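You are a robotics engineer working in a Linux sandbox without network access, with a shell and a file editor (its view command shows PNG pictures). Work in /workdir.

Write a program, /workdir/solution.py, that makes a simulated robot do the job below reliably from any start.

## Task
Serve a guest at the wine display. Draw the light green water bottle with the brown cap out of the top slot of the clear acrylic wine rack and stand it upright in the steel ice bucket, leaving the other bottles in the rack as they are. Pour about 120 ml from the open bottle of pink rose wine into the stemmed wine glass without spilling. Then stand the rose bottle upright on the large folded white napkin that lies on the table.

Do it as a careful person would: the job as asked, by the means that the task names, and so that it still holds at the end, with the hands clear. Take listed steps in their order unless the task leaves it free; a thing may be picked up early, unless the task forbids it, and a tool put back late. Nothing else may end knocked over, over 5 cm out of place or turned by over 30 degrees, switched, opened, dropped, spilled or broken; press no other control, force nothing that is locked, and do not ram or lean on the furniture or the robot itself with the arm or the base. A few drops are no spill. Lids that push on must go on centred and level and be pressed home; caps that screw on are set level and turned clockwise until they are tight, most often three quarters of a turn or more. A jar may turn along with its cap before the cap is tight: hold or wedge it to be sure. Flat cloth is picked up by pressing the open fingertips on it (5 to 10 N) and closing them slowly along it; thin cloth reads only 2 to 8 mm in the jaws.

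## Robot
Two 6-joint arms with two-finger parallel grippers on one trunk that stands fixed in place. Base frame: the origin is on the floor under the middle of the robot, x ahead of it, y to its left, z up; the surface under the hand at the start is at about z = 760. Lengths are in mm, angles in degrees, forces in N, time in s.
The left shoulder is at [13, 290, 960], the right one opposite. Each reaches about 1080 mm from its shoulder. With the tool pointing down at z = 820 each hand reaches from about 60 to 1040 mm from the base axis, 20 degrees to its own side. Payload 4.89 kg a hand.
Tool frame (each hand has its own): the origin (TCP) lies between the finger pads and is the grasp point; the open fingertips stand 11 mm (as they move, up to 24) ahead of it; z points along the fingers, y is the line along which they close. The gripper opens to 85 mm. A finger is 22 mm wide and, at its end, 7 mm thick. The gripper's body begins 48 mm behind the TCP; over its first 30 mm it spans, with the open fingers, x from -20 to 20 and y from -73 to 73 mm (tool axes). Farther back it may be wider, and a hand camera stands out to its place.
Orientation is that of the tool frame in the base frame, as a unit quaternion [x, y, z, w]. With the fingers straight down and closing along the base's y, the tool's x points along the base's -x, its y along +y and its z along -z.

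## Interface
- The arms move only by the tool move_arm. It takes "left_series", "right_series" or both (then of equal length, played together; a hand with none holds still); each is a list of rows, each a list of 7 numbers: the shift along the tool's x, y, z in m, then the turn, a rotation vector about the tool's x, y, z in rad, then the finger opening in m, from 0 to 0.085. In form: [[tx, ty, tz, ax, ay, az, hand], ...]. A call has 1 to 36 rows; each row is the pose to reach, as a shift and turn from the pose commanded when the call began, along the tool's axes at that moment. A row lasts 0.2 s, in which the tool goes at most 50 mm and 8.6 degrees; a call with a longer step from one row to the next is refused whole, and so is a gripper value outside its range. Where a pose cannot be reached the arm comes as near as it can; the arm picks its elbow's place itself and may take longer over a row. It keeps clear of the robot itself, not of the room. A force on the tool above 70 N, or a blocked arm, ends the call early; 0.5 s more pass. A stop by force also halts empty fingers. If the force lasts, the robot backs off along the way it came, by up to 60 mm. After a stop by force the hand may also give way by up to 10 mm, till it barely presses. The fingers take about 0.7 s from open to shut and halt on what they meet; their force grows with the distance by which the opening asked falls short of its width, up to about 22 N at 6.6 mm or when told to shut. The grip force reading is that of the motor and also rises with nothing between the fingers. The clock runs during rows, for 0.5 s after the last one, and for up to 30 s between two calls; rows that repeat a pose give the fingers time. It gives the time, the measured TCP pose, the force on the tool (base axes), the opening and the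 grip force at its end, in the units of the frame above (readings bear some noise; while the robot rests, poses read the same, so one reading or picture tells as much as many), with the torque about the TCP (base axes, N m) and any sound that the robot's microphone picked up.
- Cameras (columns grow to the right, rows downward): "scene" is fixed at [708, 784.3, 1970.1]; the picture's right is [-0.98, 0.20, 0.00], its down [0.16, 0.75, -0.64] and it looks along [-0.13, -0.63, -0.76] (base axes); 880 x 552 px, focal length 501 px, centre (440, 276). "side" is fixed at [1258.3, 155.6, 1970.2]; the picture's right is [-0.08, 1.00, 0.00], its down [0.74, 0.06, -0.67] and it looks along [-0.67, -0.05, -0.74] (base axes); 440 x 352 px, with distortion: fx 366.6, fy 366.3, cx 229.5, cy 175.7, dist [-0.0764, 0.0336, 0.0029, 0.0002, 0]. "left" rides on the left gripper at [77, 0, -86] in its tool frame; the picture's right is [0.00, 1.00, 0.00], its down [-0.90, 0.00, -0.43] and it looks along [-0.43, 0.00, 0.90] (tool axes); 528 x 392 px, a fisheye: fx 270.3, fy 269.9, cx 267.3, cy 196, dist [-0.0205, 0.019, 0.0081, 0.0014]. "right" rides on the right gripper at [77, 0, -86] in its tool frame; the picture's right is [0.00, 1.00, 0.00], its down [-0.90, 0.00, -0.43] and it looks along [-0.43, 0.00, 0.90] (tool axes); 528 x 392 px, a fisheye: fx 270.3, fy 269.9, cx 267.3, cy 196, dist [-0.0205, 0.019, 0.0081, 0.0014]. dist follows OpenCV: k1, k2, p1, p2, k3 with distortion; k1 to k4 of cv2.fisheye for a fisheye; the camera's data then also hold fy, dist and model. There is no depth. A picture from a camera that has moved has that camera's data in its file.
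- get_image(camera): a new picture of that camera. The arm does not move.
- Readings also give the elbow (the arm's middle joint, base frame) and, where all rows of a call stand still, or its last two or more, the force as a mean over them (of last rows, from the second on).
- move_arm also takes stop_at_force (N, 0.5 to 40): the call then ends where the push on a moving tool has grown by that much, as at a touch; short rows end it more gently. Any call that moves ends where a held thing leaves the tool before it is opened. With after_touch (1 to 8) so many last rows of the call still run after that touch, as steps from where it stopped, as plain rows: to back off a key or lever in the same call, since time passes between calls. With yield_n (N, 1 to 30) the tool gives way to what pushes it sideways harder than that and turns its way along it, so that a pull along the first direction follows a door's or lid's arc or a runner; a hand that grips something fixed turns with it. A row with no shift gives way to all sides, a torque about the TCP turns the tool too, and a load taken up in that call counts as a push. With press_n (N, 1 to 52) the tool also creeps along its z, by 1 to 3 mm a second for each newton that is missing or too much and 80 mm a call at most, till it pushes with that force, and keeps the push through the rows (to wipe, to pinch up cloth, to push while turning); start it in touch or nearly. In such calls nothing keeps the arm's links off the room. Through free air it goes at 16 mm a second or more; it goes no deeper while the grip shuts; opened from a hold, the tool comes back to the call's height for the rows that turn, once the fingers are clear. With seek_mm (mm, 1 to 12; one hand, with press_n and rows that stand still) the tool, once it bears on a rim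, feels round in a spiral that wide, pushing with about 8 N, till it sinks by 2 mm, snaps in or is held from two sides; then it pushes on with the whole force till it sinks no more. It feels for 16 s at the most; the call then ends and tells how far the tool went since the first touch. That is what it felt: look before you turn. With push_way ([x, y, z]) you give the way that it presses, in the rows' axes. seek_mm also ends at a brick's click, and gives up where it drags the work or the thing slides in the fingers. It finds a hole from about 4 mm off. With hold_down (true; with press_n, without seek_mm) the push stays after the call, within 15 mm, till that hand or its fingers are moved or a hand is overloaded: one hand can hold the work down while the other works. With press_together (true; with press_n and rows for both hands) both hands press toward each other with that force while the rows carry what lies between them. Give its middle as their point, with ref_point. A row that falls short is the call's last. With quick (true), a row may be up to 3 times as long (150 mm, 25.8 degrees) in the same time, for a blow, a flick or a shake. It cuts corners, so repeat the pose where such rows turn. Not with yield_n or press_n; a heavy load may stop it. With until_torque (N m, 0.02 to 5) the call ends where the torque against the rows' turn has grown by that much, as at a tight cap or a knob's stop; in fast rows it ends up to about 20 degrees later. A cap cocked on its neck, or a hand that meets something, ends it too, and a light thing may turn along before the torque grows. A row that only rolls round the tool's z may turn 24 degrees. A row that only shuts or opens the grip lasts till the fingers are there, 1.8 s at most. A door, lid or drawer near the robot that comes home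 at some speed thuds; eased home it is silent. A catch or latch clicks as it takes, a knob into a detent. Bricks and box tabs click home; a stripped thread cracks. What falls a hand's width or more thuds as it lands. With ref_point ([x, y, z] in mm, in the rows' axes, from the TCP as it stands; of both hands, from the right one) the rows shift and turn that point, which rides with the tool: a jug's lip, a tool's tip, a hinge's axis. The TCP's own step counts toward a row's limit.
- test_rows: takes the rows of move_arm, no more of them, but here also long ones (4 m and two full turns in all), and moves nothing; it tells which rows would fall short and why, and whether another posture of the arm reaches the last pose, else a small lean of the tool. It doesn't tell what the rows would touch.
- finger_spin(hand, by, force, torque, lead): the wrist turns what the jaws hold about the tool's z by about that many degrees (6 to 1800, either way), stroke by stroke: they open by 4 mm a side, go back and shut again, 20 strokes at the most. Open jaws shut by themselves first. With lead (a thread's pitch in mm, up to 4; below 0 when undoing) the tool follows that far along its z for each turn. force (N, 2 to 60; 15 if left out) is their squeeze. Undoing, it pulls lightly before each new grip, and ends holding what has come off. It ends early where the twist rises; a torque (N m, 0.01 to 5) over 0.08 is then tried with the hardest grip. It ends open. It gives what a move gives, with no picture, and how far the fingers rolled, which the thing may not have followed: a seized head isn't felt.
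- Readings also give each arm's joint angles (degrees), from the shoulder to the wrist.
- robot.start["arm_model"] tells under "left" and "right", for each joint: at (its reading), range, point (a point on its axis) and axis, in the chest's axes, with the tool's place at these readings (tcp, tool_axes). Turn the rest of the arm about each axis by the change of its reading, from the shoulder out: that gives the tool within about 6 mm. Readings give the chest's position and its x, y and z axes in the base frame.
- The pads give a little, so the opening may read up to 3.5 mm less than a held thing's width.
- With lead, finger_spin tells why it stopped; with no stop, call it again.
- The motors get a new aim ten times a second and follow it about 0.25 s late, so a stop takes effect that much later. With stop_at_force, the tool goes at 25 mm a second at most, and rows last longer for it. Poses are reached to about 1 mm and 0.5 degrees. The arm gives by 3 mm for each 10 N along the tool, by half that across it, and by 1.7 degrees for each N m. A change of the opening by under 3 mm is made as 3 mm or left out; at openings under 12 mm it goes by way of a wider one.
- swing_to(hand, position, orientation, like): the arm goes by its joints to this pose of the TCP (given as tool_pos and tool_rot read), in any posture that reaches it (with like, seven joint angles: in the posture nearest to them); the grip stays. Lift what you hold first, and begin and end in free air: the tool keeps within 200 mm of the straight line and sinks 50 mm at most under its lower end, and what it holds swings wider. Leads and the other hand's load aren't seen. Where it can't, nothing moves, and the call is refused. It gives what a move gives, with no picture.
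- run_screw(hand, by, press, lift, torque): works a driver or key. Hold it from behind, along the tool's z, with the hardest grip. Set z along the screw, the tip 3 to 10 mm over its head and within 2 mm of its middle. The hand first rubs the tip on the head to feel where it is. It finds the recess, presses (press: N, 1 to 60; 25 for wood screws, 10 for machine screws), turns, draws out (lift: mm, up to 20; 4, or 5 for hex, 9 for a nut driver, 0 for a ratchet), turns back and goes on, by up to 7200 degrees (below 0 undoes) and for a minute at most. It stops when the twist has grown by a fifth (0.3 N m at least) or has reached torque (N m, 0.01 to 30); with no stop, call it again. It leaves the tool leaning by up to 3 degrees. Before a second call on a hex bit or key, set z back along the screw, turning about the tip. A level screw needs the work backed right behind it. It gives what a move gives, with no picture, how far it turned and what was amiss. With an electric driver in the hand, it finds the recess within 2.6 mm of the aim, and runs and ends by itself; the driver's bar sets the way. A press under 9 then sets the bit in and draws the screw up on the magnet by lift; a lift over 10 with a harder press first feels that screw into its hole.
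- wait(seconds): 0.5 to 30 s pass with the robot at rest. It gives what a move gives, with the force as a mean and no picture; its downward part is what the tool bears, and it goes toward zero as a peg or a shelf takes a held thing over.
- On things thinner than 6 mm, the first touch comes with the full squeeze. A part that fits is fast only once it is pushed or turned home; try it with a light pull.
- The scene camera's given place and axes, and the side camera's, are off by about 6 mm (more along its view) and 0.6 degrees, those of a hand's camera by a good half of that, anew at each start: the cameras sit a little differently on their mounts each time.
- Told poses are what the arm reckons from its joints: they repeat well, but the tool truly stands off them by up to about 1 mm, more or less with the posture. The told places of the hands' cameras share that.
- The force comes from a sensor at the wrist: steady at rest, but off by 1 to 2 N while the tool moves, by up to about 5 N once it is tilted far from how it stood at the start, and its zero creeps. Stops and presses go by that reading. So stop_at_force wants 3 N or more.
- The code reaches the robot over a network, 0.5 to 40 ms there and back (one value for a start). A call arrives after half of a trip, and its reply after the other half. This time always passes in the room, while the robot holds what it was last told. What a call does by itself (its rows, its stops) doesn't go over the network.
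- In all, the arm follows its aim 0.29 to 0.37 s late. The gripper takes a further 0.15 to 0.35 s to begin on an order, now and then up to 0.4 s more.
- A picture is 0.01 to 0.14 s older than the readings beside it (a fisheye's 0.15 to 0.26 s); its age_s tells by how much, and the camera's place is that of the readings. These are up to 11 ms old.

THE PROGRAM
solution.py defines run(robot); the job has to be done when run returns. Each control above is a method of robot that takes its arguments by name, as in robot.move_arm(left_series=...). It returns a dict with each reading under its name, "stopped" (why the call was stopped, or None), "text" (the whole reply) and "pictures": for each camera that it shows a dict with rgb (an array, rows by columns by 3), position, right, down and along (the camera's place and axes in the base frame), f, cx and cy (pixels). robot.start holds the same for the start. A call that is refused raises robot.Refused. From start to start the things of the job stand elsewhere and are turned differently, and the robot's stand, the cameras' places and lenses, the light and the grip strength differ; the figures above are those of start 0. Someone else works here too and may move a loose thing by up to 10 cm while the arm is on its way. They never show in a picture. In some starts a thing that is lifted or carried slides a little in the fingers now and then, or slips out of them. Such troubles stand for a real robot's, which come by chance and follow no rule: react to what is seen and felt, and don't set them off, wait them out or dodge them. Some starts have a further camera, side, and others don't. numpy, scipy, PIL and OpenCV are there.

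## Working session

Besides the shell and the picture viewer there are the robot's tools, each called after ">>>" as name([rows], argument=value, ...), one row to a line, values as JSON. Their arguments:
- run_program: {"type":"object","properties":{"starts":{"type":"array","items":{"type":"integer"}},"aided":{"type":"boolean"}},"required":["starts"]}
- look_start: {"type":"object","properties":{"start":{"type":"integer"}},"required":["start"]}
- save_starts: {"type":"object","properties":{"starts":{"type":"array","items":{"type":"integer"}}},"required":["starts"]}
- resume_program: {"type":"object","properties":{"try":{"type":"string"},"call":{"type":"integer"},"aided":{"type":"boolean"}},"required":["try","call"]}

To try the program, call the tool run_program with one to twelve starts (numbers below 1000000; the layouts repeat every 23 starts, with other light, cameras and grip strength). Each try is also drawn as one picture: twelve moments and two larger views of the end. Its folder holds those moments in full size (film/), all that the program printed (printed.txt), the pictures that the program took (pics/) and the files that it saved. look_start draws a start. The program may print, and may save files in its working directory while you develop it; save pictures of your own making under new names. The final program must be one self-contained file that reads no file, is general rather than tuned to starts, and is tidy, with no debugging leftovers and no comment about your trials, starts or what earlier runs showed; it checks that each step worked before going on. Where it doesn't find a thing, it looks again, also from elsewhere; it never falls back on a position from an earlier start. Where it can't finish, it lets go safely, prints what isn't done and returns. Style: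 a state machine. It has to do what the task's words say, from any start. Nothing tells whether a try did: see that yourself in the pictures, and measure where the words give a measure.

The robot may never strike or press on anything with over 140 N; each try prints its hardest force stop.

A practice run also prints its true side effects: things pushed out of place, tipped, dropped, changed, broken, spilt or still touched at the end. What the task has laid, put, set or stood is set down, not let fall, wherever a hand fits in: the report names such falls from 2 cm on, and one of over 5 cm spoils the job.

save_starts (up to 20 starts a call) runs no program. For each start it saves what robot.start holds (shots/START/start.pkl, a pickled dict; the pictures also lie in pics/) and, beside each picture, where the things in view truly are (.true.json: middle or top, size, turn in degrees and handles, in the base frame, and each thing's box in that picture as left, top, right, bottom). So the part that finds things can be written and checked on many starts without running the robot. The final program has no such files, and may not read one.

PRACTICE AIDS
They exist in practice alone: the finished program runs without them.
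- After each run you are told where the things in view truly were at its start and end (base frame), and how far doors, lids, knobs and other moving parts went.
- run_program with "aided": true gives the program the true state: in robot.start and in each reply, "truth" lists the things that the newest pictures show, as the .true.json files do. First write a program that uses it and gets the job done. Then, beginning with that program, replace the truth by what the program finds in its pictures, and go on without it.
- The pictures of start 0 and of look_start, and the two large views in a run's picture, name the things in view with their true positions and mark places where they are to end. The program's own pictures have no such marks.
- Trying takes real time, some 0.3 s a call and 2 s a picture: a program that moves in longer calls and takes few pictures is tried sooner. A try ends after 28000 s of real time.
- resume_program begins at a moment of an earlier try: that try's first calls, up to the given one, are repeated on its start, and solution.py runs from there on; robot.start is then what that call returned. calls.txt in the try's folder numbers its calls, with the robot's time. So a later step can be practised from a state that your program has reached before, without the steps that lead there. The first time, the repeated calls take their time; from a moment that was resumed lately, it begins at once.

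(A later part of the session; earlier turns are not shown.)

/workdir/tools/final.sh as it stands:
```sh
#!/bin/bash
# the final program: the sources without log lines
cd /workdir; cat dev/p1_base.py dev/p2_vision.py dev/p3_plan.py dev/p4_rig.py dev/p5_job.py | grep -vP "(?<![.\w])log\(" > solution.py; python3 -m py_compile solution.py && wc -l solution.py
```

View /workdir/v/a.png

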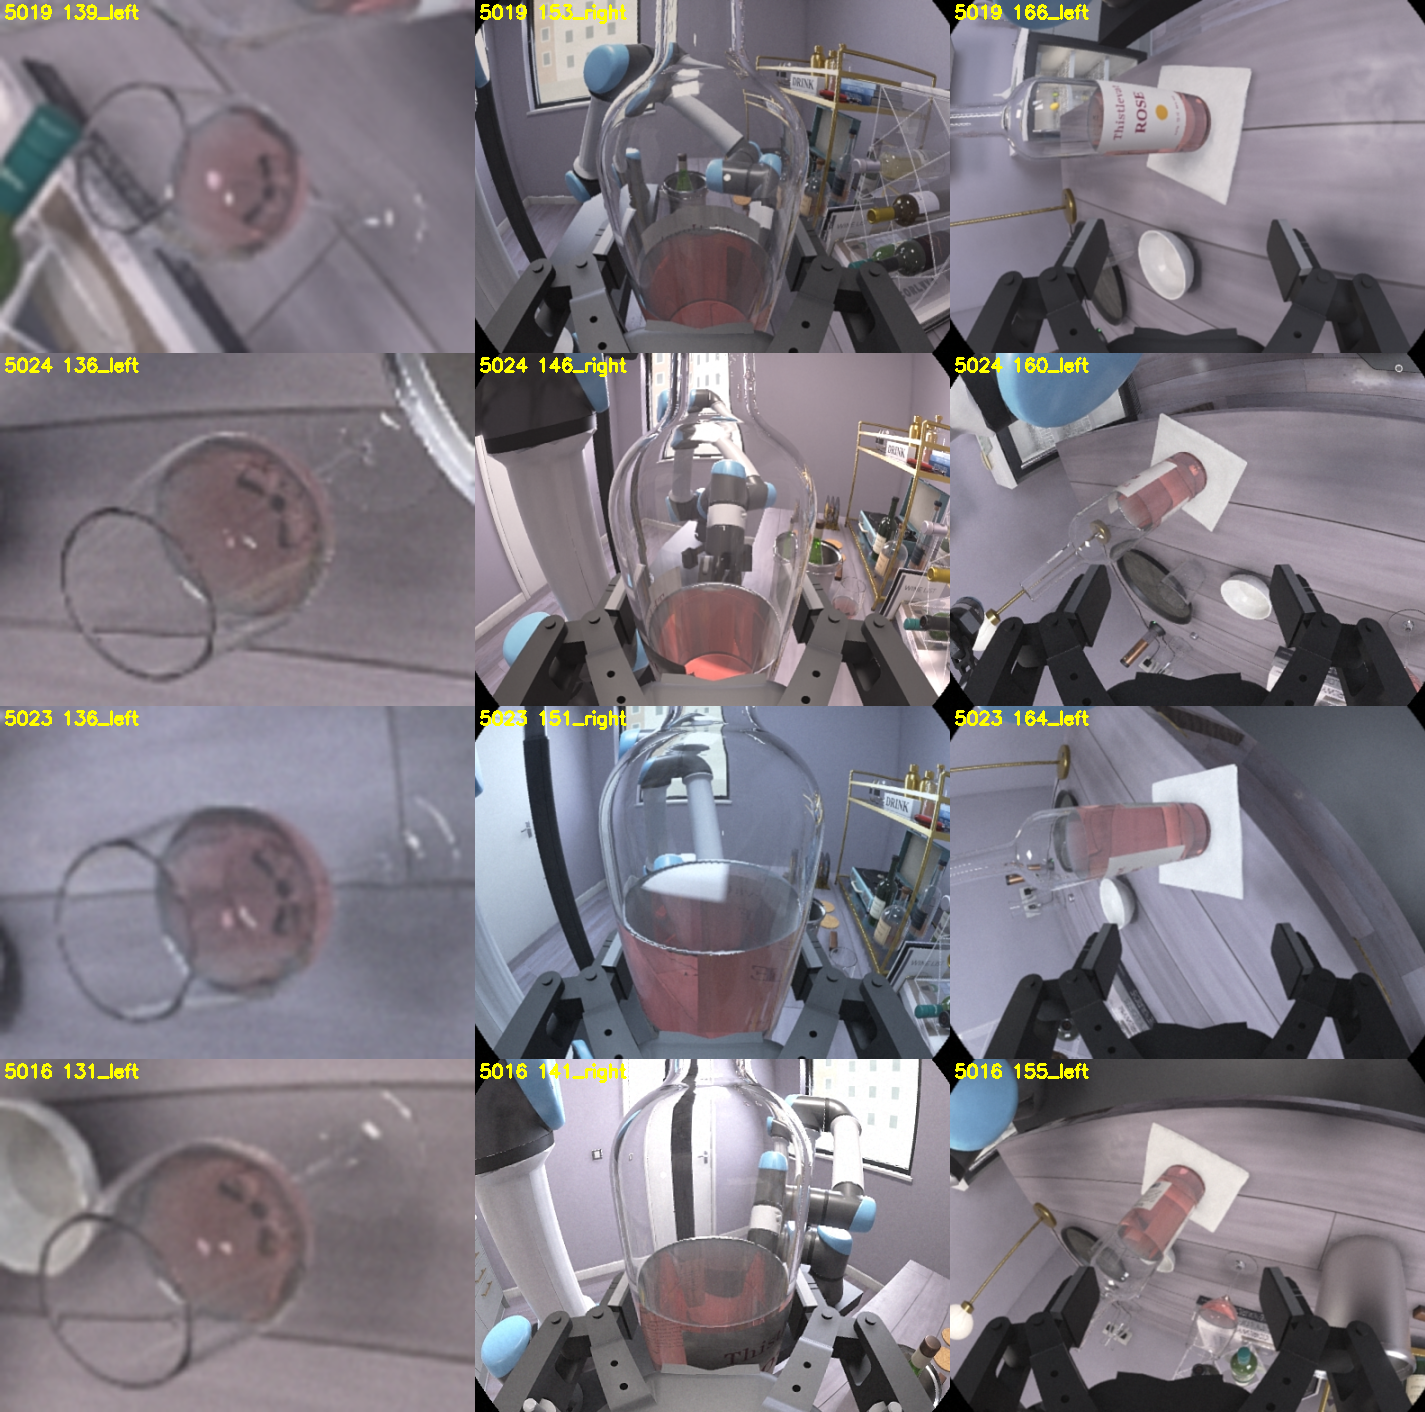

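```bash
cd /workdir && bash tools/final.sh && md5sum solution.py && wc -l solution.py && awk 'length>120' solution.py | wc -l && ls
```

```text
1367 solution.py
5e16f8d0f63d7cd6334df9bb1fce09cd  solution.py
1367 solution.py
0
__pycache__
dev
pics
runs
shots
solution.py
start0
tools
v
```

```bash
cd /workdir && sed -n 1,480p solution.py
```

```text
"""Serve a guest at the wine display.

The water bottle is too heavy to be held level by its neck, so the left hand draws it only
as far as its heel still rests in the rack. The right hand takes it by the body and turns it
upright; the left hand takes it back from above and stands it in the ice bucket.

One hand then takes the rose bottle by its body. Its camera reads how much wine there is, the
bottle is tilted till it can hold one portion less, and the wine is read again. The same hand
stands the bottle on the napkin. The other hand's camera watches the glass and the napkin.

Lengths are in mm, angles in degrees, forces in N and volumes in ml.
"""
import collections
import itertools
import math

import cv2
import numpy as np
from scipy import ndimage, optimize
from scipy.spatial.transform import Rotation

HANDS = ("left", "right")
AHEAD, LEFT, UP = np.eye(3)
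TABLE = 760.0
PORTION = 120.0

# Sizes of the things of the job; heights count from each thing's foot.
WATER_LENGTH, CAP_LENGTH, CAP_RADIUS = 283.0, 21.0, 15.2
RACK_SLOT = TABLE + 442.0   # the height of a bottle's axis in the top slot
BUCKET_HEIGHT, BUCKET_RADIUS, BUCKET_FLOOR = 190.0, 86.0, 4.0
ROSE_HEIGHT, ROSE_RADIUS, ROSE_BORE, ROSE_NECK, ROSE_MOUTH = 296.0, 38.0, 33.5, 14.0, 10.5
ROSE_SHOULDER = 184.7                       # the middle of its ball-shaped shoulder
WINE_RADIUS, WINE_OUTLINE = 35.3, 37.4      # as the wine looks through the wall, from in front and at the sides
GLASS_HEIGHT, GLASS_RIM, GLASS_RADIUS = 205.0, 31.3, 41.0
TUMBLER_HEIGHT, TUMBLER_RIM = 92.0, 39.0
NAPKIN_SIDE, NAPKIN_HEIGHT = 162.0, 7.0

CAP_GRIP, NECK_GRIP, BODY_GRIP = 14.0, 35.0, 180.0     # where the water bottle is held, from the cap's top
DRAWN = 155.0               # drawn this far, its heel still rests in the rack
ROSE_GRIP = 125.0           # the rose bottle is held this far above its foot
CARRY_HEIGHT = 1225.0       # the held rose bottle clears everything on the table


class Trouble(Exception):
    """A step did not work."""


# ---------------------------------------------------------------- geometry

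def unit(v):
    v = np.asarray(v, float)
    return v / np.linalg.norm(v)


def heading(angle):
    return np.array([math.cos(math.radians(angle)), math.sin(math.radians(angle)), 0.0])


def turn(axis, angle):
    return Rotation.from_rotvec(unit(axis) * math.radians(angle)).as_matrix()


def frame(z, x):
    """Tool axes with the fingers along z and the camera toward x."""
    z = unit(z)
    x = unit(x - z * np.dot(x, z))
    return np.column_stack([x, np.cross(z, x), z])


def at(xy, z):
    return np.array([xy[0], xy[1], z], float)


def grid(*axes):
    return np.stack(np.meshgrid(*axes, indexing="ij"), -1)


def apart(a, b):
    return math.hypot(a[0] - b[0], a[1] - b[1])


def slant(pose):
    """The tilt of a bottle that lies along the tool's x."""
    return math.degrees(math.acos(min(1.0, pose[1][2, 0])))


def between(start, end, count):
    """Poses at even steps after start, up to and including end."""
    spin = Rotation.from_matrix(end[1] @ start[1].T).as_rotvec()
    return [(start[0] + (end[0] - start[0]) * t, Rotation.from_rotvec(spin * t).as_matrix() @ start[1])
            for t in np.arange(1, count + 1) / count]


DOWN = frame(-UP, -AHEAD)           # fingers down, camera toward the robot
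FACING = frame(AHEAD + UP / 6, UP)  # fingers toward the rack and a little up, camera on top
SLANTED = turn(AHEAD, 55) @ DOWN    # fingers from the upper right across a bottle in the rack


# ---------------------------------------------------------------- the arms
# The left arm is the mirror image of the right one. Joint vectors leave out the fixed third joint.

ARM_BASE = np.array([60.0, -420.0, 960.0])
UPPER_ARM, FOREARM, SIDEWAYS, WRIST, TOOL = 425.0, 392.0, 134.0, 100.0, 242.0
JOINT_LOW = np.array([-170.0, -95.0, 2.0, -66.0, -170.0, -175.0])
JOINT_HIGH = np.array([170.0, 112.0, 164.0, 273.0, 170.0, 175.0])
MIRROR = {"right": np.ones(3), "left": np.array([1.0, -1.0, 1.0])}
CAMERA_PLACE = np.array([77.0, 0.0, -86.0])

# Balls that cover the gripper (x, y, z in the tool frame, radius) and the bottles (place along the axis, radius).
GRIPPER_BALLS = np.array([[0, 0, -150, 45], [0, 0, -110, 44], [0, 0, -78, 36], [-35, 0, -105, 30],
                          [77, 0, -86, 25], [55, 0, -120, 20], [0, 53, -50, 23], [0, -53, -50, 23],
                          [0, 47, -3, 16], [0, -47, -3, 16]], float)
NO_BALLS = np.zeros((0, 4))
WATER_SHAPE = [(12, 18), (40, 18), (75, 22), (120, 35), (165, 41), (210, 42), (250, 46)]
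ROSE_SHAPE = [(30, 44), (65, 41), (100, 41), (135, 41), (170, 40), (195, 36), (235, 15), (260, 15), (286, 15)]

# The ways of holding a bottle: its name, its width in the jaws, how far its foot is and the balls that cover it.
Hold = collections.namedtuple("Hold", "name width foot balls")
BY_CAP = Hold("water", 32.0, WATER_LENGTH - CAP_GRIP,
              np.array([[*FACING[0] * (s - CAP_GRIP), r] for s, r in WATER_SHAPE]))
BY_BODY = Hold("water", 77.0, WATER_LENGTH - BODY_GRIP, np.array([[BODY_GRIP - s, 0, 0, r] for s, r in WATER_SHAPE]))
BY_NECK = Hold("water", 34.0, WATER_LENGTH - NECK_GRIP, np.array([[0, 0, s - NECK_GRIP, r] for s, r in WATER_SHAPE]))
ROSE_HOLD = Hold("rose", 76.0, ROSE_GRIP, np.array([[s - ROSE_GRIP, 0, 0, r] for s, r in ROSE_SHAPE]))


def rose_balls(foot):
    return ROSE_HOLD.balls - (foot - ROSE_GRIP, 0, 0, 0)


def skeleton(joints):
    """Axes and joint places of the right arm for rows of joint angles."""
    pan, lift, elbow, pitch, yaw, roll = np.radians(np.atleast_2d(joints)).T[..., None]
    out = np.cos(pan) * AHEAD + np.sin(pan) * LEFT
    side = np.cos(pan) * LEFT - np.sin(pan) * AHEAD
    bend = ARM_BASE + UPPER_ARM * (np.sin(lift) * out + np.cos(lift) * UP)
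    wrist = bend + FOREARM * (np.sin(lift + elbow) * out + np.cos(lift + elbow) * UP)
    slope = lift + elbow - pitch
    link = np.cos(slope) * out - np.sin(slope) * UP
    z = np.cos(yaw) * side - np.sin(yaw) * (np.sin(slope) * out + np.cos(slope) * UP)
    x = -np.cos(roll) * link - np.sin(roll) * np.cross(z, link)
    tcp = wrist + SIDEWAYS * side + WRIST * link + TOOL * z
    return side, bend, wrist, link, tcp, np.stack([x, np.cross(z, x), z], -1)


def forward(hand, joints):
    *_, tcp, axes = skeleton(joints)
    flip = MIRROR[hand]
    return tcp[0] * flip, axes[0] * np.outer(flip, flip)


def inverse(hand, pose):
    """The postures, at most two, that reach a pose well within the joints' ranges."""
    flip = MIRROR[hand]
    axes = pose[1] * np.outer(flip, flip)
    z = axes[:, 2]
    hub = pose[0] * flip - TOOL * z - ARM_BASE
    span = math.hypot(hub[0], hub[1])
    if span < SIDEWAYS + 20:
        return []
    pan = math.atan2(hub[1], hub[0]) - math.asin(SIDEWAYS / span)
    out = np.array([math.cos(pan), math.sin(pan), 0.0])
    found = []
    for sign in (1, -1):
        yaw = sign * math.acos(min(1.0, max(-1.0, z[1] * out[0] - z[0] * out[1])))
        slope = math.atan2(-sign * (z @ out), -sign * z[2])
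        link = math.cos(slope) * out - math.sin(slope) * UP
        far, high = (hub - WRIST * link) @ out, hub[2] - WRIST * link[2]
        cosine = (far ** 2 + high ** 2 - UPPER_ARM ** 2 - FOREARM ** 2) / (2 * UPPER_ARM * FOREARM)
        if abs(cosine) > 0.97:
            continue
        elbow = math.acos(cosine)
        lift = math.atan2(far, high) - math.atan2(FOREARM * math.sin(elbow), UPPER_ARM + FOREARM * cosine)
        roll = math.atan2(axes[:, 1] @ link, -(axes[:, 0] @ link))
        joints = np.degrees([pan, lift, elbow, lift + elbow - slope, yaw, roll])
        joints[3] = (joints[3] + 76.5) % 360 - 76.5
        if np.all(joints > JOINT_LOW + 3) and np.all(joints < JOINT_HIGH - 3):
            found.append(joints)
    return found


def wrist_slope(joints):
    """0 where the wrist's link points outward (tool down), 90 where it hangs down (tool level)."""
    return joints[1] + joints[2] - joints[3]


def posture(hand, pose, slope):
    """The posture for a pose whose wrist slope is near the given one, or None."""
    near = [q for q in inverse(hand, pose) if abs(wrist_slope(q) - slope) < 89]
    return near[0] if near else None


def postures(hand, poses, slope):
    """The postures along a path, or None if a pose is out of reach."""
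    path = [posture(hand, pose, slope) for pose in poses]
    return None if any(joints is None for joints in path) else np.array(path)


SHOULDER_BALLS, FOREARM_BALLS = 7, 7


def arm_balls(hand, joints, load=NO_BALLS):
    """Centres (postures, balls, 3) and radii of balls that cover an arm and its load."""
    side, bend, wrist, link, tcp, axes = skeleton(joints)
    hub = wrist + SIDEWAYS * side
    parts = [(ARM_BASE + 0 * side, 68)]
    parts += [(ARM_BASE + (bend - ARM_BASE) * t + 138 * side, 80 if t == 0 else 62)
              for t in np.linspace(0, 1, SHOULDER_BALLS - 1)]
    parts += [(bend + (wrist - bend) * t + 7 * side, 62 if t == 0 else 46) for t in np.linspace(0, 1, FOREARM_BALLS)]
    parts += [(wrist + 70 * side, 45), (hub - 15 * link, 46), (hub + 50 * link, 44),
              (hub + WRIST * link - 15 * axes[..., 2], 46), (hub + WRIST * link + 45 * axes[..., 2], 44)]
    held = np.vstack([GRIPPER_BALLS, load * np.append(MIRROR[hand], 1)])
    centres = np.concatenate([np.stack([p for p, _ in parts], 1),
                              tcp[:, None] + np.einsum("nij,kj->nki", axes, held[:, :3])], 1)
    return centres * MIRROR[hand], np.append([r for _, r in parts], held[:, 3])


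# ---------------------------------------------------------------- free space

class Space:
    """Obstacles as upright cylinders (x, y, radius, top), boxes and balls."""

    def __init__(self):
        self.cylinders = [(-70, 0, 45, 1500), (60, 420, 78, 1000), (60, -420, 78, 1000)]
        self.boxes = [((-120, -540, 0), (185, 540, 797)), ((185, -2000, 0), (2000, 2000, TABLE + 14))]
        self.balls = np.array([[-45.0, 0.0, 1545.0, 115.0]])

    def add_balls(self, centres, radii):
        radii = np.broadcast_to(radii, centres.shape[:-1])
        self.balls = np.vstack([self.balls, np.column_stack([centres.reshape(-1, 3), radii.ravel()])])
        return self

    def distance(self, points):
        gaps = [(np.linalg.norm(points[..., None, :] - self.balls[:, :3], axis=-1) - self.balls[:, 3]).min(-1)]
        for x, y, radius, top in self.cylinders:
            aside, above = np.hypot(points[..., 0] - x, points[..., 1] - y) - radius, points[..., 2] - top
            gaps.append(np.hypot(np.maximum(aside, 0), np.maximum(above, 0)) + np.minimum(np.maximum(aside, above), 0))
        for low, high in self.boxes:
            beyond = np.maximum(np.subtract(low, points), points - high)
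            gaps.append(np.linalg.norm(np.maximum(beyond, 0), axis=-1) + np.minimum(beyond.max(-1), 0))
        return np.min(gaps, 0)

    def clearance(self, hand, joints, load=NO_BALLS, standing=False):
        """The least gap of an arm, in these postures, to the obstacles and to itself.

        A load that is standing is about to be lifted or set down and is left out.
        """
        centres, radii = arm_balls(hand, joints, NO_BALLS if standing else load)
        least = (self.distance(centres[:, 3:]) - radii[3:]).min()
        wrist = SHOULDER_BALLS + FOREARM_BALLS
        for near, far in ((slice(0, SHOULDER_BALLS), slice(wrist - 1, None)),
                          (slice(SHOULDER_BALLS, wrist - 2), slice(wrist + 5, None))):
            gaps = np.linalg.norm(centres[:, near, None] - centres[:, None, far], axis=-1)
            least = min(least, (gaps - radii[near, None] - radii[far]).min())
        return float(least)

    def swing_clearance(self, hand, start, end, load=NO_BALLS):
        count = 2 + int(np.abs(end - start).max() / 4)
        return self.clearance(hand, np.linspace(start, end, count), load)


# ---------------------------------------------------------------- pictures

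class View:
    """A picture of a hand's fisheye camera, with the hand's pose."""

    def __init__(self, picture, pose, camera_shift):
        self.picture, self.pose = picture, pose
        self.place = np.array(picture["position"]) + pose[1] @ camera_shift
        self.axes = np.array([picture["right"], picture["down"], picture["along"]])
        smooth = cv2.GaussianBlur(picture["rgb"].astype(np.float32), (0, 0), 0.6)
        red, green, blue = np.moveaxis(np.log(smooth + 12), 2, 0)
        self.light = (red + 2 * green + blue) / 4
        self.red = red - green - np.median(red - green)
        self.blue = blue - green - np.median(blue - green)

    def project(self, points):
        x, y, z = np.moveaxis((points - self.place) @ self.axes.T, -1, 0)
        off = np.hypot(x, y) + 1e-9
        angle = np.arctan2(off, z)
        spread = angle * np.polyval([*self.picture["dist"][::-1], 1], angle ** 2) / off
        return (self.picture["cx"] - 0.5 + self.picture["f"] * x * spread,
                self.picture["cy"] - 0.5 + self.picture["fy"] * y * spread)

    def sample(self, layer, points):
        """A layer's values where the points show; not a number outside the picture."""
        columns, rows = self.project(points)
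        return ndimage.map_coordinates(layer, [rows, columns], order=1, cval=np.nan)

    def from_tool(self, points):
        return self.pose[0] + points @ self.pose[1].T

    def hide(self, balls):
        """Blanks the part of the picture that a load in the hand covers."""
        ring = np.array([heading(angle) for angle in range(0, 360, 20)])
        points = self.from_tool(balls[:, None, :3] + (balls[:, None, 3:] + 3) * ring).reshape(-1, 3)
        cv2.fillConvexPoly(self.light, cv2.convexHull(np.column_stack(self.project(points)).astype(np.int32)), np.nan)
        return self


def climb(merit, start, steps, rounds=4):
    """The place and value of a maximum, by a search on ever finer grids."""
    best = np.array(start, float)
    for _ in range(rounds):
        trials = best + np.array(list(itertools.product(range(-3, 4), repeat=len(best)))) * steps
        values = merit(trials)
        best, steps = trials[np.argmax(values)], np.divide(steps, 3)
    return best, float(values.max())


def contrast(difference, scale):
    """Differences squeezed into -1..1, so that no single strong edge decides a match."""
    return np.nan_to_num(np.tanh(difference / scale))


def find_camera_shift(view):
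    """How far a camera sits off its told place, from the light sides of the open pads, or None."""
    along = np.linspace(-24, 0, 13)
    edges = [(11, 44.1, z, 0, 1, 0) for z in along] + [(11, 49.4, z, 0, -1, 0) for z in along[:8]]
    edges += [(11, y, -26.5, 0, 0, 1.5) for y in np.linspace(45.3, 48.2, 5)]
    edges = np.vstack([edges, np.multiply(edges, (1, -1, 1, 1, -1, 1))])

    def merit(shifts):
        places = edges[:, :3] - shifts[:, None]
        inner, outer = (view.sample(view.light, view.from_tool(places + side * edges[:, 3:])) for side in (0.8, -0.8))
        return contrast(inner - outer, 0.6).mean(1) - 0.0003 * (shifts ** 2).sum(1)

    seeds = grid(np.arange(-10, 11.0), np.arange(-8, 9.0), np.arange(-12, 13.0)).reshape(-1, 3)
    shift, match = climb(merit, seeds[np.argmax(merit(seeds))], (0.4, 0.4, 0.4), 2)
    return shift if match > 0.45 else None


class Map:
    """A level patch of the room, onto which pictures are spread to be searched."""

    def __init__(self, low, high, step):
        self.step = step
        self.places = grid(*(np.arange(a, b + step, step) for a, b in zip(low, high)))

    def spread(self, view, height):
        points = np.dstack([self.places, np.full(self.places.shape[:2], height)])
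        return view.sample(view.light, points).astype(np.float32)

    def shifted(self, layer, offset):
        """The layer's values that far from each place."""
        move = np.array([[1, 0, offset[1] / self.step], [0, 1, offset[0] / self.step]])
        return cv2.warpAffine(layer, move, layer.shape[::-1], flags=cv2.INTER_LINEAR | cv2.WARP_INVERSE_MAP,
                              borderValue=np.nan)

    def glass_ring(self, view, height, radius):
        """How well a thin dark ring shows round each place."""
        light = self.spread(view, height)
        gap = max(2.2, 1.8 * np.linalg.norm(at(self.places.mean((0, 1)), height) - view.place) / view.picture["f"])
        total = 0
        for angle in range(0, 360, 12):
            inner, line, outer = (self.shifted(light, heading(angle) * (radius + d)) for d in (-gap, 0, gap))
            total = total + contrast(np.maximum(np.minimum(inner, outer) - line, -0.02), 0.06)
        return total / 30

    def steel_rim(self, view):
        """How well the edges of the bucket's rolled rim run round each place."""
        slope = np.stack(np.gradient(self.spread(view, TABLE + BUCKET_HEIGHT - 5), self.step), -1)
        total = 0
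        for angle in range(0, 360, 10):
            radial, tangent = (np.abs(slope @ heading(angle + a)[:2]) for a in (0, 90))
            edge = (contrast(radial, 0.03) - contrast(tangent, 0.03)).astype(np.float32)
            total = total + sum(np.nan_to_num(self.shifted(edge, heading(angle) * r)) for r in (72, 76, 80, 84))
        return total / (36 * 4) * 2

    def white_square(self, view):
        """How well a square of the napkin's size, lighter than the table, shows round each place."""
        light, match = self.spread(view, TABLE + NAPKIN_HEIGHT), -1
        for angle in range(0, 90, 4):
            total = 0
            for out in (heading(angle + quarter) for quarter in range(0, 360, 90)):
                edge = contrast(self.shifted(light, -5 * out) - self.shifted(light, 5 * out), 0.12)
                total = total + sum(np.nan_to_num(self.shifted(edge, NAPKIN_SIDE * (out / 2 + t * np.cross(UP, out))))
                                    for t in np.linspace(-0.44, 0.44, 6))
            match = np.maximum(match, total / 24)
        return match


# How a thing is matched: the map's step and margin, the least match that counts, and how far from
# its last place a single view may be trusted to tell it from other things.
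Looks = collections.namedtuple("Looks", "matcher step margin enough reach")
LOOKS = {
    "bucket": Looks(Map.steel_rim, 2.5, 90, 0.45, 120),
    "glass": Looks(lambda area, view: area.glass_ring(view, TABLE + GLASS_HEIGHT, GLASS_RIM), 1.5, 40, 0.22, 20),
    "rose": Looks(lambda area, view: area.glass_ring(view, TABLE + ROSE_HEIGHT, 12.2), 1.5, 20, 0.33, 25),
    "tumbler": Looks(lambda area, view: area.glass_ring(view, TABLE + TUMBLER_HEIGHT, TUMBLER_RIM), 1.5, 48, 0.08, 20),
    "napkin": Looks(Map.white_square, 3.0, 125, 0.6, 120),
}


def find_anywhere(name, views, bucket=None):
    """Where on the table, outside the bucket, two of the views agree on a thing, or None."""
    matcher, step, margin, enough, _ = LOOKS[name]
    area = Map((170 - margin, -680 - margin), (780 + margin, 600 + margin), step)
    slack = -0.002 * (grid(*[np.arange(-4, 5) * step] * 2) ** 2).sum(-1)
    second, first = np.sort([ndimage.grey_dilation(matcher(area, view), structure=slack) for view in views], 0)[-2:]
    match = np.minimum((first + second) / 2, 2 * second)
    if bucket is not None and name != "bucket":
        match[np.linalg.norm(area.places - bucket, axis=-1) < BUCKET_RADIUS] = 0
    best = np.unravel_index(np.argmax(match), match.shape)
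    return area.places[best] if match[best] > enough else None


def find_near(name, view, spot, strictness=1.0):
    """Where one view shows a thing near its last place, or None. Strictness scales the least match that counts."""
    matcher, step, margin, enough, reach = LOOKS[name]
    area = Map(spot - reach - margin, spot + reach + margin, step / 2)
    match = np.where(np.linalg.norm(area.places - spot, axis=-1) <= reach, matcher(area, view), -1)
    best = np.unravel_index(np.argmax(match), match.shape)
    found = match[best] > strictness * enough and apart(area.places[best], spot) < reach - 2
    return area.places[best] if found else None


def cap_match(views, tips, axis=AHEAD):
    """How well the outline of a dark brown cap shows for each of these places of its top."""
    total = 0
    for view in views:
        toward = unit(np.cross(axis, np.cross(view.place - tips.mean(0), axis)))
        spokes = np.array([turn(axis, angle) @ toward for angle in range(5, 360, 10)])
        rim = np.outer(np.where(spokes @ toward > 0, CAP_LENGTH, 2.0), axis)
        inner, outer = (tips[:, None] + rim + spokes * (CAP_RADIUS + d) for d in (-1.5, 1.5))
        total = total + contrast(view.sample(view.light, outer) - view.sample(view.light, inner), 0.4).mean(1)
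        total = total + contrast(view.sample(view.red, inner) - view.sample(view.red, outer), 0.15).mean(1)
    return total / len(views)


def spot_cap(view):
    """Roughly where the brown cap of the light green bottle is, seen from in front of the rack, or None."""
    tips = grid(np.arange(580, 860, 8.0), np.arange(-330, 200, 3.0), [RACK_SLOT]).reshape(-1, 3)
    face = tips[:, None] + [(0, 0, 0), (0, 10, 0), (0, -10, 0), (0, 0, 10), (0, 0, -10)]
    body = tips[:, None] + [(115, 0, 20), (115, 12, 14), (115, -12, 14)]
    dark = contrast(np.median(view.light) - view.sample(view.light, face), 0.4)
    brown = dark + contrast(view.sample(view.red, face), 0.1)
    green = contrast(-view.sample(view.red + view.blue, body), 0.5)
    match = np.minimum(brown.mean(1) / 2, green.mean(1))
    return fit_cap([view], tips[np.argmax(match)], (8, 2, 0)) if match.max() > 0.5 else None


def fit_cap(views, guess, steps=(4, 2, 2), axis=AHEAD):
    """The middle of the cap's top by its outline in the views, or None."""
    tip, match = climb(lambda tips: cap_match(views, tips, axis), guess, steps, 3)
    return tip if match > 0.5 else None


# ---------------------------------------------------------------- the wine in the rose bottle

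STATIONS = np.arange(8.0, ROSE_HEIGHT, 1.0)


def girth(radius, stations):
    """The radius at these heights of a wall that has the given radius below the shoulder."""
    return np.sqrt(np.maximum(radius ** 2 - np.maximum(stations - ROSE_SHOULDER, 0) ** 2, ROSE_MOUTH ** 2))


def wine_volume(level, tilt=0.0):
    """The volume under a surface that lies so high above the middle of the tilted bottle's foot."""
    sine, cosine = max(1e-3, math.sin(math.radians(tilt))), math.cos(math.radians(tilt))
    bores = girth(ROSE_BORE, STATIONS)
    depth = np.clip((level - STATIONS * cosine) / (bores * sine), -1, 1)
    return float(np.sum(bores ** 2 * (np.arccos(-depth) + depth * np.sqrt(1 - depth ** 2)))) / 1000


def brim_tilt(volume):
    """The tilt at which so much wine reaches the lip."""
    def excess(tilt):
        lip = ROSE_HEIGHT * math.cos(math.radians(tilt)) - ROSE_MOUTH * math.sin(math.radians(tilt))
        return wine_volume(lip, tilt) - volume
    return optimize.brentq(excess, 30, 110)


def level_match(view, feet, levels):
    """How well the near edge of the wine's surface shows, for upright bottles with these feet and levels."""
    toward = unit((view.place - feet.mean(0)) * (1, 1, 0))
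    arc = np.array([turn(UP, angle) @ toward for angle in range(-44, 45, 4)])
    below, above = (view.sample(view.red, feet[:, None] + z * UP + arc * girth(WINE_RADIUS, z))
                    for z in (levels[:, None, None] - 1, levels[:, None, None] + 1))
    return contrast(below - above, 0.15).mean(1)
```

```bash
cd /workdir && sed -n 480,930p solution.py
```

```text
    return contrast(below - above, 0.15).mean(1)


def read_upright_wine(view, foot):
    """The volume in the upright bottle, or None."""
    levels = np.arange(70, 218, 0.25)
    match = ndimage.gaussian_filter1d(level_match(view, foot[None], levels), 1.5)
    return wine_volume(levels[np.argmax(match)]) if match.max() > 0.3 else None


def find_rose_foot(view, foot):
    """The rose bottle's foot, by the wine's outline as seen from the side, or None."""
    depths = np.append(np.arange(2, 16, 1.0), np.arange(16, 90, 6.0))

    def outline(trials):
        feet, heights = foot + trials * (1, 1, 0), trials[:, 2:] - depths
        away = (feet - view.place)[:, None] * (1, 1, 0)
        far, radii = np.linalg.norm(away, axis=-1, keepdims=True), girth(WINE_OUTLINE, heights)[..., None]
        middles, total = feet[:, None] + heights[..., None] * UP, 0
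        for side in (1, -1):
            out = (side * np.cross(UP, away) * np.sqrt(far ** 2 - radii ** 2) - away * radii) / far ** 2
            inner, outer = (view.sample(view.red, middles + out * (radii + d)) for d in (-1.5, 1.5))
            total = total + contrast(inner - outer, 0.25).mean(1) / 2
        return total + 0.5 * level_match(view, feet, trials[:, 2]) - 0.0015 * (trials[:, :2] ** 2).sum(1)

    seeds = grid(np.arange(-9, 10, 1.5), np.arange(-9, 10, 1.5), np.arange(100, 216, 1.0)).reshape(-1, 3)
    best, match = climb(outline, seeds[np.argmax(outline(seeds))], (0.6, 0.6, 0.4), 2)
    return foot + best * (1, 1, 0) if match > 0.33 else None


def find_held_foot(view, last):
    """How far the held rose bottle's foot is from the jaws, by the outline of its shoulder, or None."""
    feet = np.arange(ROSE_GRIP - 7, ROSE_GRIP + 75, 0.5)
    radii, angles = ROSE_RADIUS + np.arange(-2.5, 5, 0.5)[:, None, None], np.radians(np.arange(30, 75, 0.75))
    match = []
    for foot in feet:
        centre = view.from_tool((ROSE_SHOULDER - foot) * AHEAD)
        up, side, sight = frame(view.place - centre, view.pose[1][:, 0]).T
        lean = radii / np.linalg.norm(view.place - centre)
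        spokes = np.array([[np.outer(np.cos(angles), up) + np.outer(way * np.sin(angles), side)] for way in (1, -1)])
        light = view.sample(view.light, centre + radii * (lean * sight + np.sqrt(1 - lean ** 2) * spokes))
        across, along = np.abs(np.gradient(light, axis=(1, 2)))
        edges = contrast(np.maximum(across - 4 * along, 0), 0.008).mean((0, 2))
        match.append(edges[:5].mean() - edges[-5:].mean() / 2)      # edges along the wall, but none outside it
    match = ndimage.gaussian_filter1d(match, 2) - 0.002 * np.abs(feet - last)
    return float(feet[np.argmax(match)]) if match.max() > 0.12 else None


def read_tilted_wine(view, foot, enough):
    """The volume in the held and tilted bottle by the wine's line on its near wall, or None."""
    up = view.pose[1].T @ UP
    tilt = slant(view.pose)
    stations = np.arange(foot + 8, 212, 1.0)
    radii = girth(WINE_RADIUS, stations)
    levels = ROSE_SHOULDER * up[0] + np.arange(-40, 30, 0.1)

    def redness(rise):
        aside = (levels[:, None] + rise - stations * up[0]) / up[1]
        aside[np.abs(aside) > 0.8 * radii] = np.nan
        wall = np.stack([stations - foot + 0 * aside, aside, -np.sqrt(radii ** 2 - aside ** 2)], -1)
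        return view.sample(view.red, view.from_tool(wall))

    match = ndimage.gaussian_filter1d(contrast(redness(-0.8) - redness(0.8), 0.15).sum(1), 3)
    return wine_volume(levels[np.argmax(match)], tilt) if match.max() > enough else None


def agreed(volumes):
    """The mean of the largest group of readings that agree, or None. False lines lie low in the wine."""
    volumes = sorted((volume for volume in volumes if volume), reverse=True)
    group = max(([v for v in volumes if abs(v - volume) < 15] for volume in volumes), key=len, default=[])
    return float(np.mean(group)) if len(group) > 1 else None


def shows_wine(view, glass):
    """Whether the bowl of the glass looks pink."""
    bowl = at(glass, TABLE + 122) + grid(*[np.arange(-12, 13, 4.0)] * 2, [0.0]).reshape(-1, 3)
    return np.nanmedian(view.sample(view.red, bowl)) > 0.06


# ---------------------------------------------------------------- plans

STANDOFF = 62.0             # the open fingertips are clear of the rose bottle this far back
ENOUGH_ROOM = 45.0
LEAST_ROOM = 6.0
POUR_FROM = 64.0            # beyond this tilt the bottle turns about its lip


def other(hand):
    return "left" if hand == "right" else "right"


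def comfort(path):
    """A small bonus for postures far from a folded elbow and from the singular wrist."""
    return (-0.5 * max(0.0, path[:, 2].max() - 145) - 0.4 * max(0.0, 25 - np.abs(path[:, 4]).min())
            - 0.3 * max(0.0, np.abs(path[:, 4]).max() - 140))


def side_poses(spot, angle, foot=TABLE):
    """Poses for a side grip on the rose bottle: above the standoff, standoff, grip, lifted."""
    axes = frame(heading(angle), UP)
    grip = at(spot, foot + ROSE_GRIP)
    back = grip - STANDOFF * axes[:, 2]
    return [(at(back, CARRY_HEIGHT), axes), (back, axes), (grip, axes), (at(spot, CARRY_HEIGHT), axes)]


def plan_side_grip(space, hand, spot, prefer=None):
    """The best (merit, heading) from which a hand takes or leaves the rose bottle at a spot."""
    options = []
    for angle in range(-180, 180, 5):
        above, back, grip, lifted = side_poses(spot, angle)
        path = postures(hand, [above] + between(above, back, 6) + [grip] + between(grip, lifted, 6), 90)
        if path is None:
            continue
        room = space.clearance(hand, path)
        if room >= LEAST_ROOM:
            detour = 0 if prefer is None else abs((angle - prefer + 180) % 360 - 180)
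            options.append((min(room, ENOUGH_ROOM) + comfort(path) - 0.05 * detour, angle))
    return max(options, default=None)


class Pour:
    """The rose bottle's way from upright to pouring, by a roll of the wrist."""

    def __init__(self, glass, angle, way):
        self.glass, self.angle, self.way = np.array(glass), angle, way
        self.upright = frame(heading(angle), UP)
        self.toward = way * np.cross(heading(angle), UP)

    def lip(self, tilt):
        return at(self.glass, TABLE + GLASS_HEIGHT + 19 + 0.45 * max(0.0, 85 - tilt)) - 5 * self.toward

    def pose(self, tilt, foot=ROSE_GRIP):
        """The hand's pose at a tilt, with the bottle's foot so far from the jaws."""
        axes = turn(heading(self.angle), self.way * tilt) @ self.upright
        if tilt < POUR_FROM:
            place = self.pose(POUR_FROM, foot)[0]
            return at(place, place[2] + (CARRY_HEIGHT - place[2]) * (1 - tilt / POUR_FROM)), axes
        lip = (ROSE_HEIGHT - foot) * AHEAD + ROSE_NECK * (self.upright.T @ self.toward)
        return self.lip(tilt) - axes @ lip, axes

    def path(self, hand, foot):
        return postures(hand, [self.pose(tilt, foot) for tilt in (0, 16, 32, 44, 54, POUR_FROM, 80, 96)], 90)


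def plan_pour(space, hand, glass, foot=ROSE_GRIP, prefer=None, shun=()):
    """The best (merit, Pour) into the glass, unlike the pours to shun, or None."""
    options = []
    for angle, way in itertools.product(range(-180, 180, 6), (1, -1)):
        pour = Pour(glass, angle, way)
        path = None if any(pour.toward @ tried.toward > 0.9 for tried in shun) else pour.path(hand, foot)
        if path is None or not (np.all(path[:, 4] > 10) or np.all(path[:, 4] < -10)):
            continue
        room = space.clearance(hand, path, rose_balls(foot))
        if room >= LEAST_ROOM:
            detour = 0 if prefer is None else abs((angle - prefer + 180) % 360 - 180)
            options.append((min(room, ENOUGH_ROOM) + comfort(path) - 0.03 * detour, pour))
    return max(options, key=lambda option: option[0], default=None)


def plan_watch(space, hand, target, taken=()):
    """Postures, the best first, in which a hand's camera looks down on a target, away from places already taken."""
    options = []
    for bearing, elevation, distance, spin in itertools.product(
            range(0, 360, 20), (84, 70, 57, 45), (330, 410, 510, 640), (0, -50, 50)):
        back = math.cos(math.radians(elevation)) * heading(bearing) + math.sin(math.radians(elevation)) * UP
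        camera, level = target + distance * back, turn(UP, spin) @ DOWN
        middle = level @ turn(LEFT, -13) @ UP
        axes = turn(np.cross(back, middle), math.degrees(math.acos(-middle @ back))) @ level
        joints = posture(hand, (camera - axes @ CAMERA_PLACE, axes), 0)
        if joints is None or any(np.linalg.norm(camera - place) < 130 for place in taken):
            continue
        sight = space.distance(target + np.outer(np.arange(110, distance - 60, 30), back)).min()
        room = space.clearance(hand, joints) if sight > 15 else 0
        if room > 25:
            merit = min(room, 60) + min(sight, 60) - 0.12 * distance + 0.4 * elevation - 0.05 * abs(spin)
            options.append((merit + comfort(joints[None]), joints))
    return [joints for _, joints in sorted(options, key=lambda option: -option[0])]


def plan_swing(space, hand, start, goal, load=NO_BALLS):
    """Postures to pass through from start to goal, or None. A load keeps its attitude on the way."""
    need = min(30.0, 0.8 * space.clearance(hand, np.array([start, goal]), load))

    def free(route):
        return all(space.swing_clearance(hand, a, b, load) >= need for a, b in zip([start] + route, route))

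    def shifted(joints, shift):
        place, axes = forward(hand, joints)
        return posture(hand, (place + shift, axes), wrist_slope(joints))

    if free([goal]):
        return [goal]
    random = np.random.default_rng(0)
    for attempt in range(600):
        spread = min(1.0, 0.2 + attempt / 150)
        shifts = random.uniform((-250, -200, 0), (100, 200, 400), (2, 3)) * spread
        ends = [start, goal] if attempt % 2 else [start + (goal - start) * random.uniform(0, 1)]
        route = [shifted(joints, shift) for joints, shift in zip(ends, shifts)]
        if all(joints is not None for joints in route) and free(route + [goal]):
            return route + [goal]
    return None


# ---------------------------------------------------------------- the robot

OPEN, SHUT = 85.0, 0.0
SWING_PIECE = 50.0          # longer swings are split, so that they keep to the planned way


class Rig:
    """The robot's controls in the base frame, with the poses last commanded."""

    def __init__(self, robot):
        self.robot = robot
        self.reading = robot.start
        self.aim = {hand: self.pose(hand) for hand in HANDS}
        self.opening = {hand: OPEN for hand in HANDS}
        self.load = {hand: NO_BALLS for hand in HANDS}
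        self.camera_shift = {hand: np.zeros(3) for hand in HANDS}

    def pose(self, hand):
        return (np.array(self.reading[hand + "_tool_pos"], float),
                Rotation.from_quat(self.reading[hand + "_tool_rot"]).as_matrix())

    def joints(self, hand):
        return np.delete(np.array(self.reading[hand + "_joint angles"], float), 2)

    def width(self, hand):
        return self.reading[hand + "_gripper_width"]

    def wait(self, seconds):
        self.reading = self.robot.wait(seconds=seconds)

    def look(self, hand):
        picture = self.robot.get_image(camera=hand)["pictures"][hand]
        view = View(picture, self.pose(hand), self.camera_shift[hand])
        return view.hide(self.load[hand]) if self.load[hand] is BY_NECK.balls else view

    def follow(self, hand, poses, **options):
        """Runs through poses, one row each. Returns why the arm stopped early, or None."""
        for first in range(0, len(poses), 36):
            place, axes = self.aim[hand]
            part = poses[first:first + 36]
            rows = [[*(axes.T @ (p - place) / 1000).tolist(), *Rotation.from_matrix(axes.T @ r).as_rotvec().tolist(),
                     self.opening[hand] / 1000] for p, r in part]
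            self.reading = self.robot.move_arm(**{hand + "_series": rows}, **options)
            self.aim[hand] = part[-1]
            if self.reading["stopped"] or "out of reach" in self.reading["text"]:
                self.aim[hand] = self.pose(hand)
                return self.reading["stopped"] or "out of reach"
        return None

    def slide(self, hand, place, axes=None, step=30.0, **options):
        """A straight move. Returns why the arm stopped early, or None."""
        start = self.aim[hand]
        end = (np.asarray(place, float), start[1] if axes is None else axes)
        angle = math.degrees(Rotation.from_matrix(end[1] @ start[1].T).magnitude())
        count = max(1, math.ceil(np.linalg.norm(end[0] - start[0]) / step), math.ceil(angle / 7))
        return self.follow(hand, between(start, end, count), **options)

    def move(self, hand, place, axes=None, step=30.0):
        """A straight move that has to arrive."""
        stopped = self.slide(hand, place, axes, step)
        if stopped:
            raise Trouble(f"the {hand} arm was stopped: {stopped}")

    def grip(self, hand, opening):
        self.opening[hand] = opening
        self.follow(hand, [self.aim[hand]] * 2)

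    def swing(self, hand, route):
        for joints in route:
            self.swing_straight(hand, joints)

    def swing_straight(self, hand, goal):
        """A move straight in joint space, in short pieces where the wrist nears its singular line."""
        joints, piece = self.joints(hand), SWING_PIECE
        while np.abs(goal - joints).max() > 1e-6:
            step = (goal - joints) / math.ceil(np.abs(goal - joints).max() / piece)
            if piece > 25 and np.abs(np.linspace(joints[4], joints[4] + step[4], 9)).min() < 20:
                piece = 25.0
                continue
            place, axes = forward(hand, joints + step)
            try:
                self.reading = self.robot.swing_to(
                    hand=hand, position=place.tolist(), like=np.insert(joints + step, 2, 0).tolist(),
                    orientation=Rotation.from_matrix(axes).as_quat().tolist())
            except self.robot.Refused as refusal:
                if piece < 5:
                    raise Trouble(f"the {hand} arm cannot swing on: {refusal}")
                piece /= 2
                continue
            self.aim[hand], joints, piece = (place, axes), joints + step, SWING_PIECE
            if self.reading["stopped"] or np.linalg.norm(self.pose(hand)[0] - place) > 15:
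                self.aim[hand] = self.pose(hand)
                raise Trouble(f"the {hand} arm did not finish a swing: {self.reading['stopped']}")

    def feel_down(self, hand, expected, slack=45.0):
        """Lowers a held thing till two touches agree. Returns whether they come near the hand's expected height."""
        place = self.aim[hand][0]
        self.slide(hand, at(place, expected + 14), step=10, stop_at_force=6)
        for _ in range(4):
            height = self.aim[hand][0][2]
            if not self.slide(hand, at(place, expected - 14), step=1, stop_at_force=6):
                return False
            if height - self.aim[hand][0][2] < 5:
                return height < expected + slack
        return False


# ---------------------------------------------------------------- the job

SURVEY = np.array([400.0, -160.0, 1420.0])      # of the right hand; the left one mirrors it
PARKING = np.array([330.0, -310.0, 1480.0])
PARKED = posture("right", (PARKING, DOWN), 0)
HANDOVER = np.array([340.0, 30.0, 1195.0]), frame(heading(130), UP)     # of the right hand with the water bottle
TALLEST = TABLE + ROSE_HEIGHT + 5
HEIGHTS = {"glass": GLASS_HEIGHT, "rose": ROSE_HEIGHT, "bucket": BUCKET_HEIGHT, "napkin": NAPKIN_HEIGHT}
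ZONES = [(560, -60), (400, 80), (560, 160), (380, -300), (420, 360), (600, -260), (300, -100)]
STEPS = ("the water bottle stands in the bucket", "the wine is poured", "the rose bottle stands on the napkin")
RETRIES = 4
WATCHING_TILT = 50.0        # up to this tilt the bottle's neck does not veil the glass
READING_TILT = 68.0         # the wine's line shows best at this tilt
SHORTFALL = 45.0            # a reading that falls shorter than this of the portion calls for more
ONSET, CLING = 3.0, 1.0     # so far past the brim the wine begins to run, and stops running


class Job:
    """The state machine. Each state is a method that returns the next one, or None at the end."""

    def __init__(self, robot):
        self.rig = Rig(robot)
        self.done = 0               # how many of the steps are done
        self.hand = "left"          # the hand at work
        self.hold = None            # how it holds a bottle
        self.spots = {}             # where the things on the table were last seen
        self.rack = None            # where the cap was at first; the furniture is reckoned from it
        self.cap = None             # where the cap is now
        self.racked = True          # whether the water bottle still lies in the rack
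        self.angle = None           # the heading of the hand with the rose bottle
        self.foot = ROSE_GRIP       # how far that bottle's foot is from the jaws
        self.readings = []          # of the volume in it before pouring
        self.full = None            # that volume
        self.rest = None            # the volume that is to stay in it
        self.tipping = None         # the planned pour

    def run(self):
        state, troubles = self.survey, collections.Counter()
        while state:
            try:
                state = state()
            except (Trouble, self.rig.robot.Refused) as trouble:
                print(f"{state.__name__}: {trouble}")
                troubles[state] += 1
                state = None if state == self.give_up else self.give_up if troubles[state] > RETRIES else self.recover
        print("Not done: " + "; ".join(STEPS[self.done:]) if self.done < len(STEPS) else "The guest is served.")

    # -------------------------------------------------------- helpers

    def space(self, hand, without=(), beside=None, low=False):
        """What a hand has to keep clear of, with the other arm as it stands or in the postures beside.

        Till the water bottle is in the bucket, it keeps above everything on the table, unless it has to go low.
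        """
        space = Space()
        (x, y), slack = ((650, -80), 130) if self.rack is None else (self.rack[:2], 0)
        rack = (x + 88 - slack, y - 185 - slack, 0), (2000, y + 185 + slack, RACK_SLOT + 133)
        necks = (x - 14, y - 95 - slack, 0), (2000, y + 95 + slack, RACK_SLOT + (-55 if self.done else 20))
        shelves = (x - 8, y + 195 - slack, 0), (2000, 2000, 1620)
        lamp = (x - 220, -2000, 0), (x + slack, y - 740 + slack, 1380)
        space.boxes += [rack, necks, shelves, lamp]
        if self.done == 0 and not low:
            space.boxes.append(((185, -700, 0), (2000, 700, TALLEST)))
        shapes = {"bucket": [(BUCKET_RADIUS, BUCKET_HEIGHT), (34, 240), (22, BUCKET_FLOOR + WATER_LENGTH)],
                  "rose": [(ROSE_RADIUS, 225), (16, ROSE_HEIGHT + NAPKIN_HEIGHT)],
                  "glass": [(GLASS_RADIUS, GLASS_HEIGHT)], "tumbler": [(TUMBLER_RIM + 3, TUMBLER_HEIGHT)]}
        for name, spot in self.spots.items():
            if name not in without and not (self.hold and name == self.hold.name):
                space.cylinders += [(*spot, radius, TABLE + top) for radius, top in shapes.get(name, [])]
        postures_beside, gap = (self.rig.joints(other(hand)), 0) if beside is None else (beside, 14)
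        centres, radii = arm_balls(other(hand), postures_beside, self.rig.load[other(hand)])
        return space.add_balls(centres, radii + gap)

    def go(self, hand, pose, slope):
        """Swings a hand to a pose, round the obstacles."""
        rig, goal = self.rig, posture(hand, pose, slope)
        route = None if goal is None else plan_swing(self.space(hand), hand, rig.joints(hand), goal, rig.load[hand])
        if route is None:
            raise Trouble(f"there is no free way for the {hand} arm")
        rig.swing(hand, route)

    def park(self, hand):
        self.go(hand, (PARKING * MIRROR[hand], DOWN), 0)

    def watch(self, hand, target, busy=None, without=(), taken=()):
        """Takes a free hand to where it sees a target, clear of the postures that the other arm will be busy in.

        Returns whether there is such a place.
        """
        space, around = self.space(hand, without, busy, low=True), self.space(hand)
        options = [joints for joints in plan_watch(space, hand, target, taken) if around.clearance(hand, joints) > 25]
        for joints in options[:12]:
            route = plan_swing(around, hand, self.rig.joints(hand), joints)
            if route:
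                self.rig.swing(hand, route)
                return True
        return False

    def search(self, name, hand, views=()):
        """Looks for a thing from one place after another till two views agree on it."""
        views = list(views)
        zones = [self.spots[name]] * 3 + ZONES if name in self.spots else ZONES
        for zone in zones:
            taken = [view.place for view in views]
            if not self.watch(hand, at(zone, TABLE + HEIGHTS[name]), without=[name], taken=taken):
                continue
            views.append(self.rig.look(hand))
            spot = find_anywhere(name, views, self.spots.get("bucket")) if len(views) > 1 else None
            if spot is not None:
                self.spots[name] = spot
                return
        raise Trouble(f"the {name} is nowhere to be seen")

    def in_place(self, name, hand, slack, strictness=1.0):
        """Looks at a thing again and notes where it is. Returns whether it is still within slack of its last place."""
        last = self.spots[name]
        spot = find_near(name, self.rig.look(hand), last, strictness)
        if spot is not None:
            self.spots[name] = spot
        return spot is not None and apart(spot, last) <= slack

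    def take(self, hand, hold):
        """Shuts a hand on a bottle that stands, lies or is held by the other hand, which then lets go."""
        rig = self.rig
        rig.grip(hand, SHUT)
        if abs(rig.width(hand) - hold.width) > 5:
            rig.grip(hand, OPEN)
            raise Trouble(f"the {hold.name} bottle is not properly between the jaws")
        if self.hold:
            self.release()
        self.hand, self.hold, rig.load[hand] = hand, hold, hold.balls

    def release(self):
        self.hold, self.rig.load[self.hand] = None, NO_BALLS
        self.rig.grip(self.hand, OPEN)

    def holds(self):
        return self.rig.width(self.hand) > 0.6 * self.hold.width

    def check_hold(self):
        if not self.holds():
```

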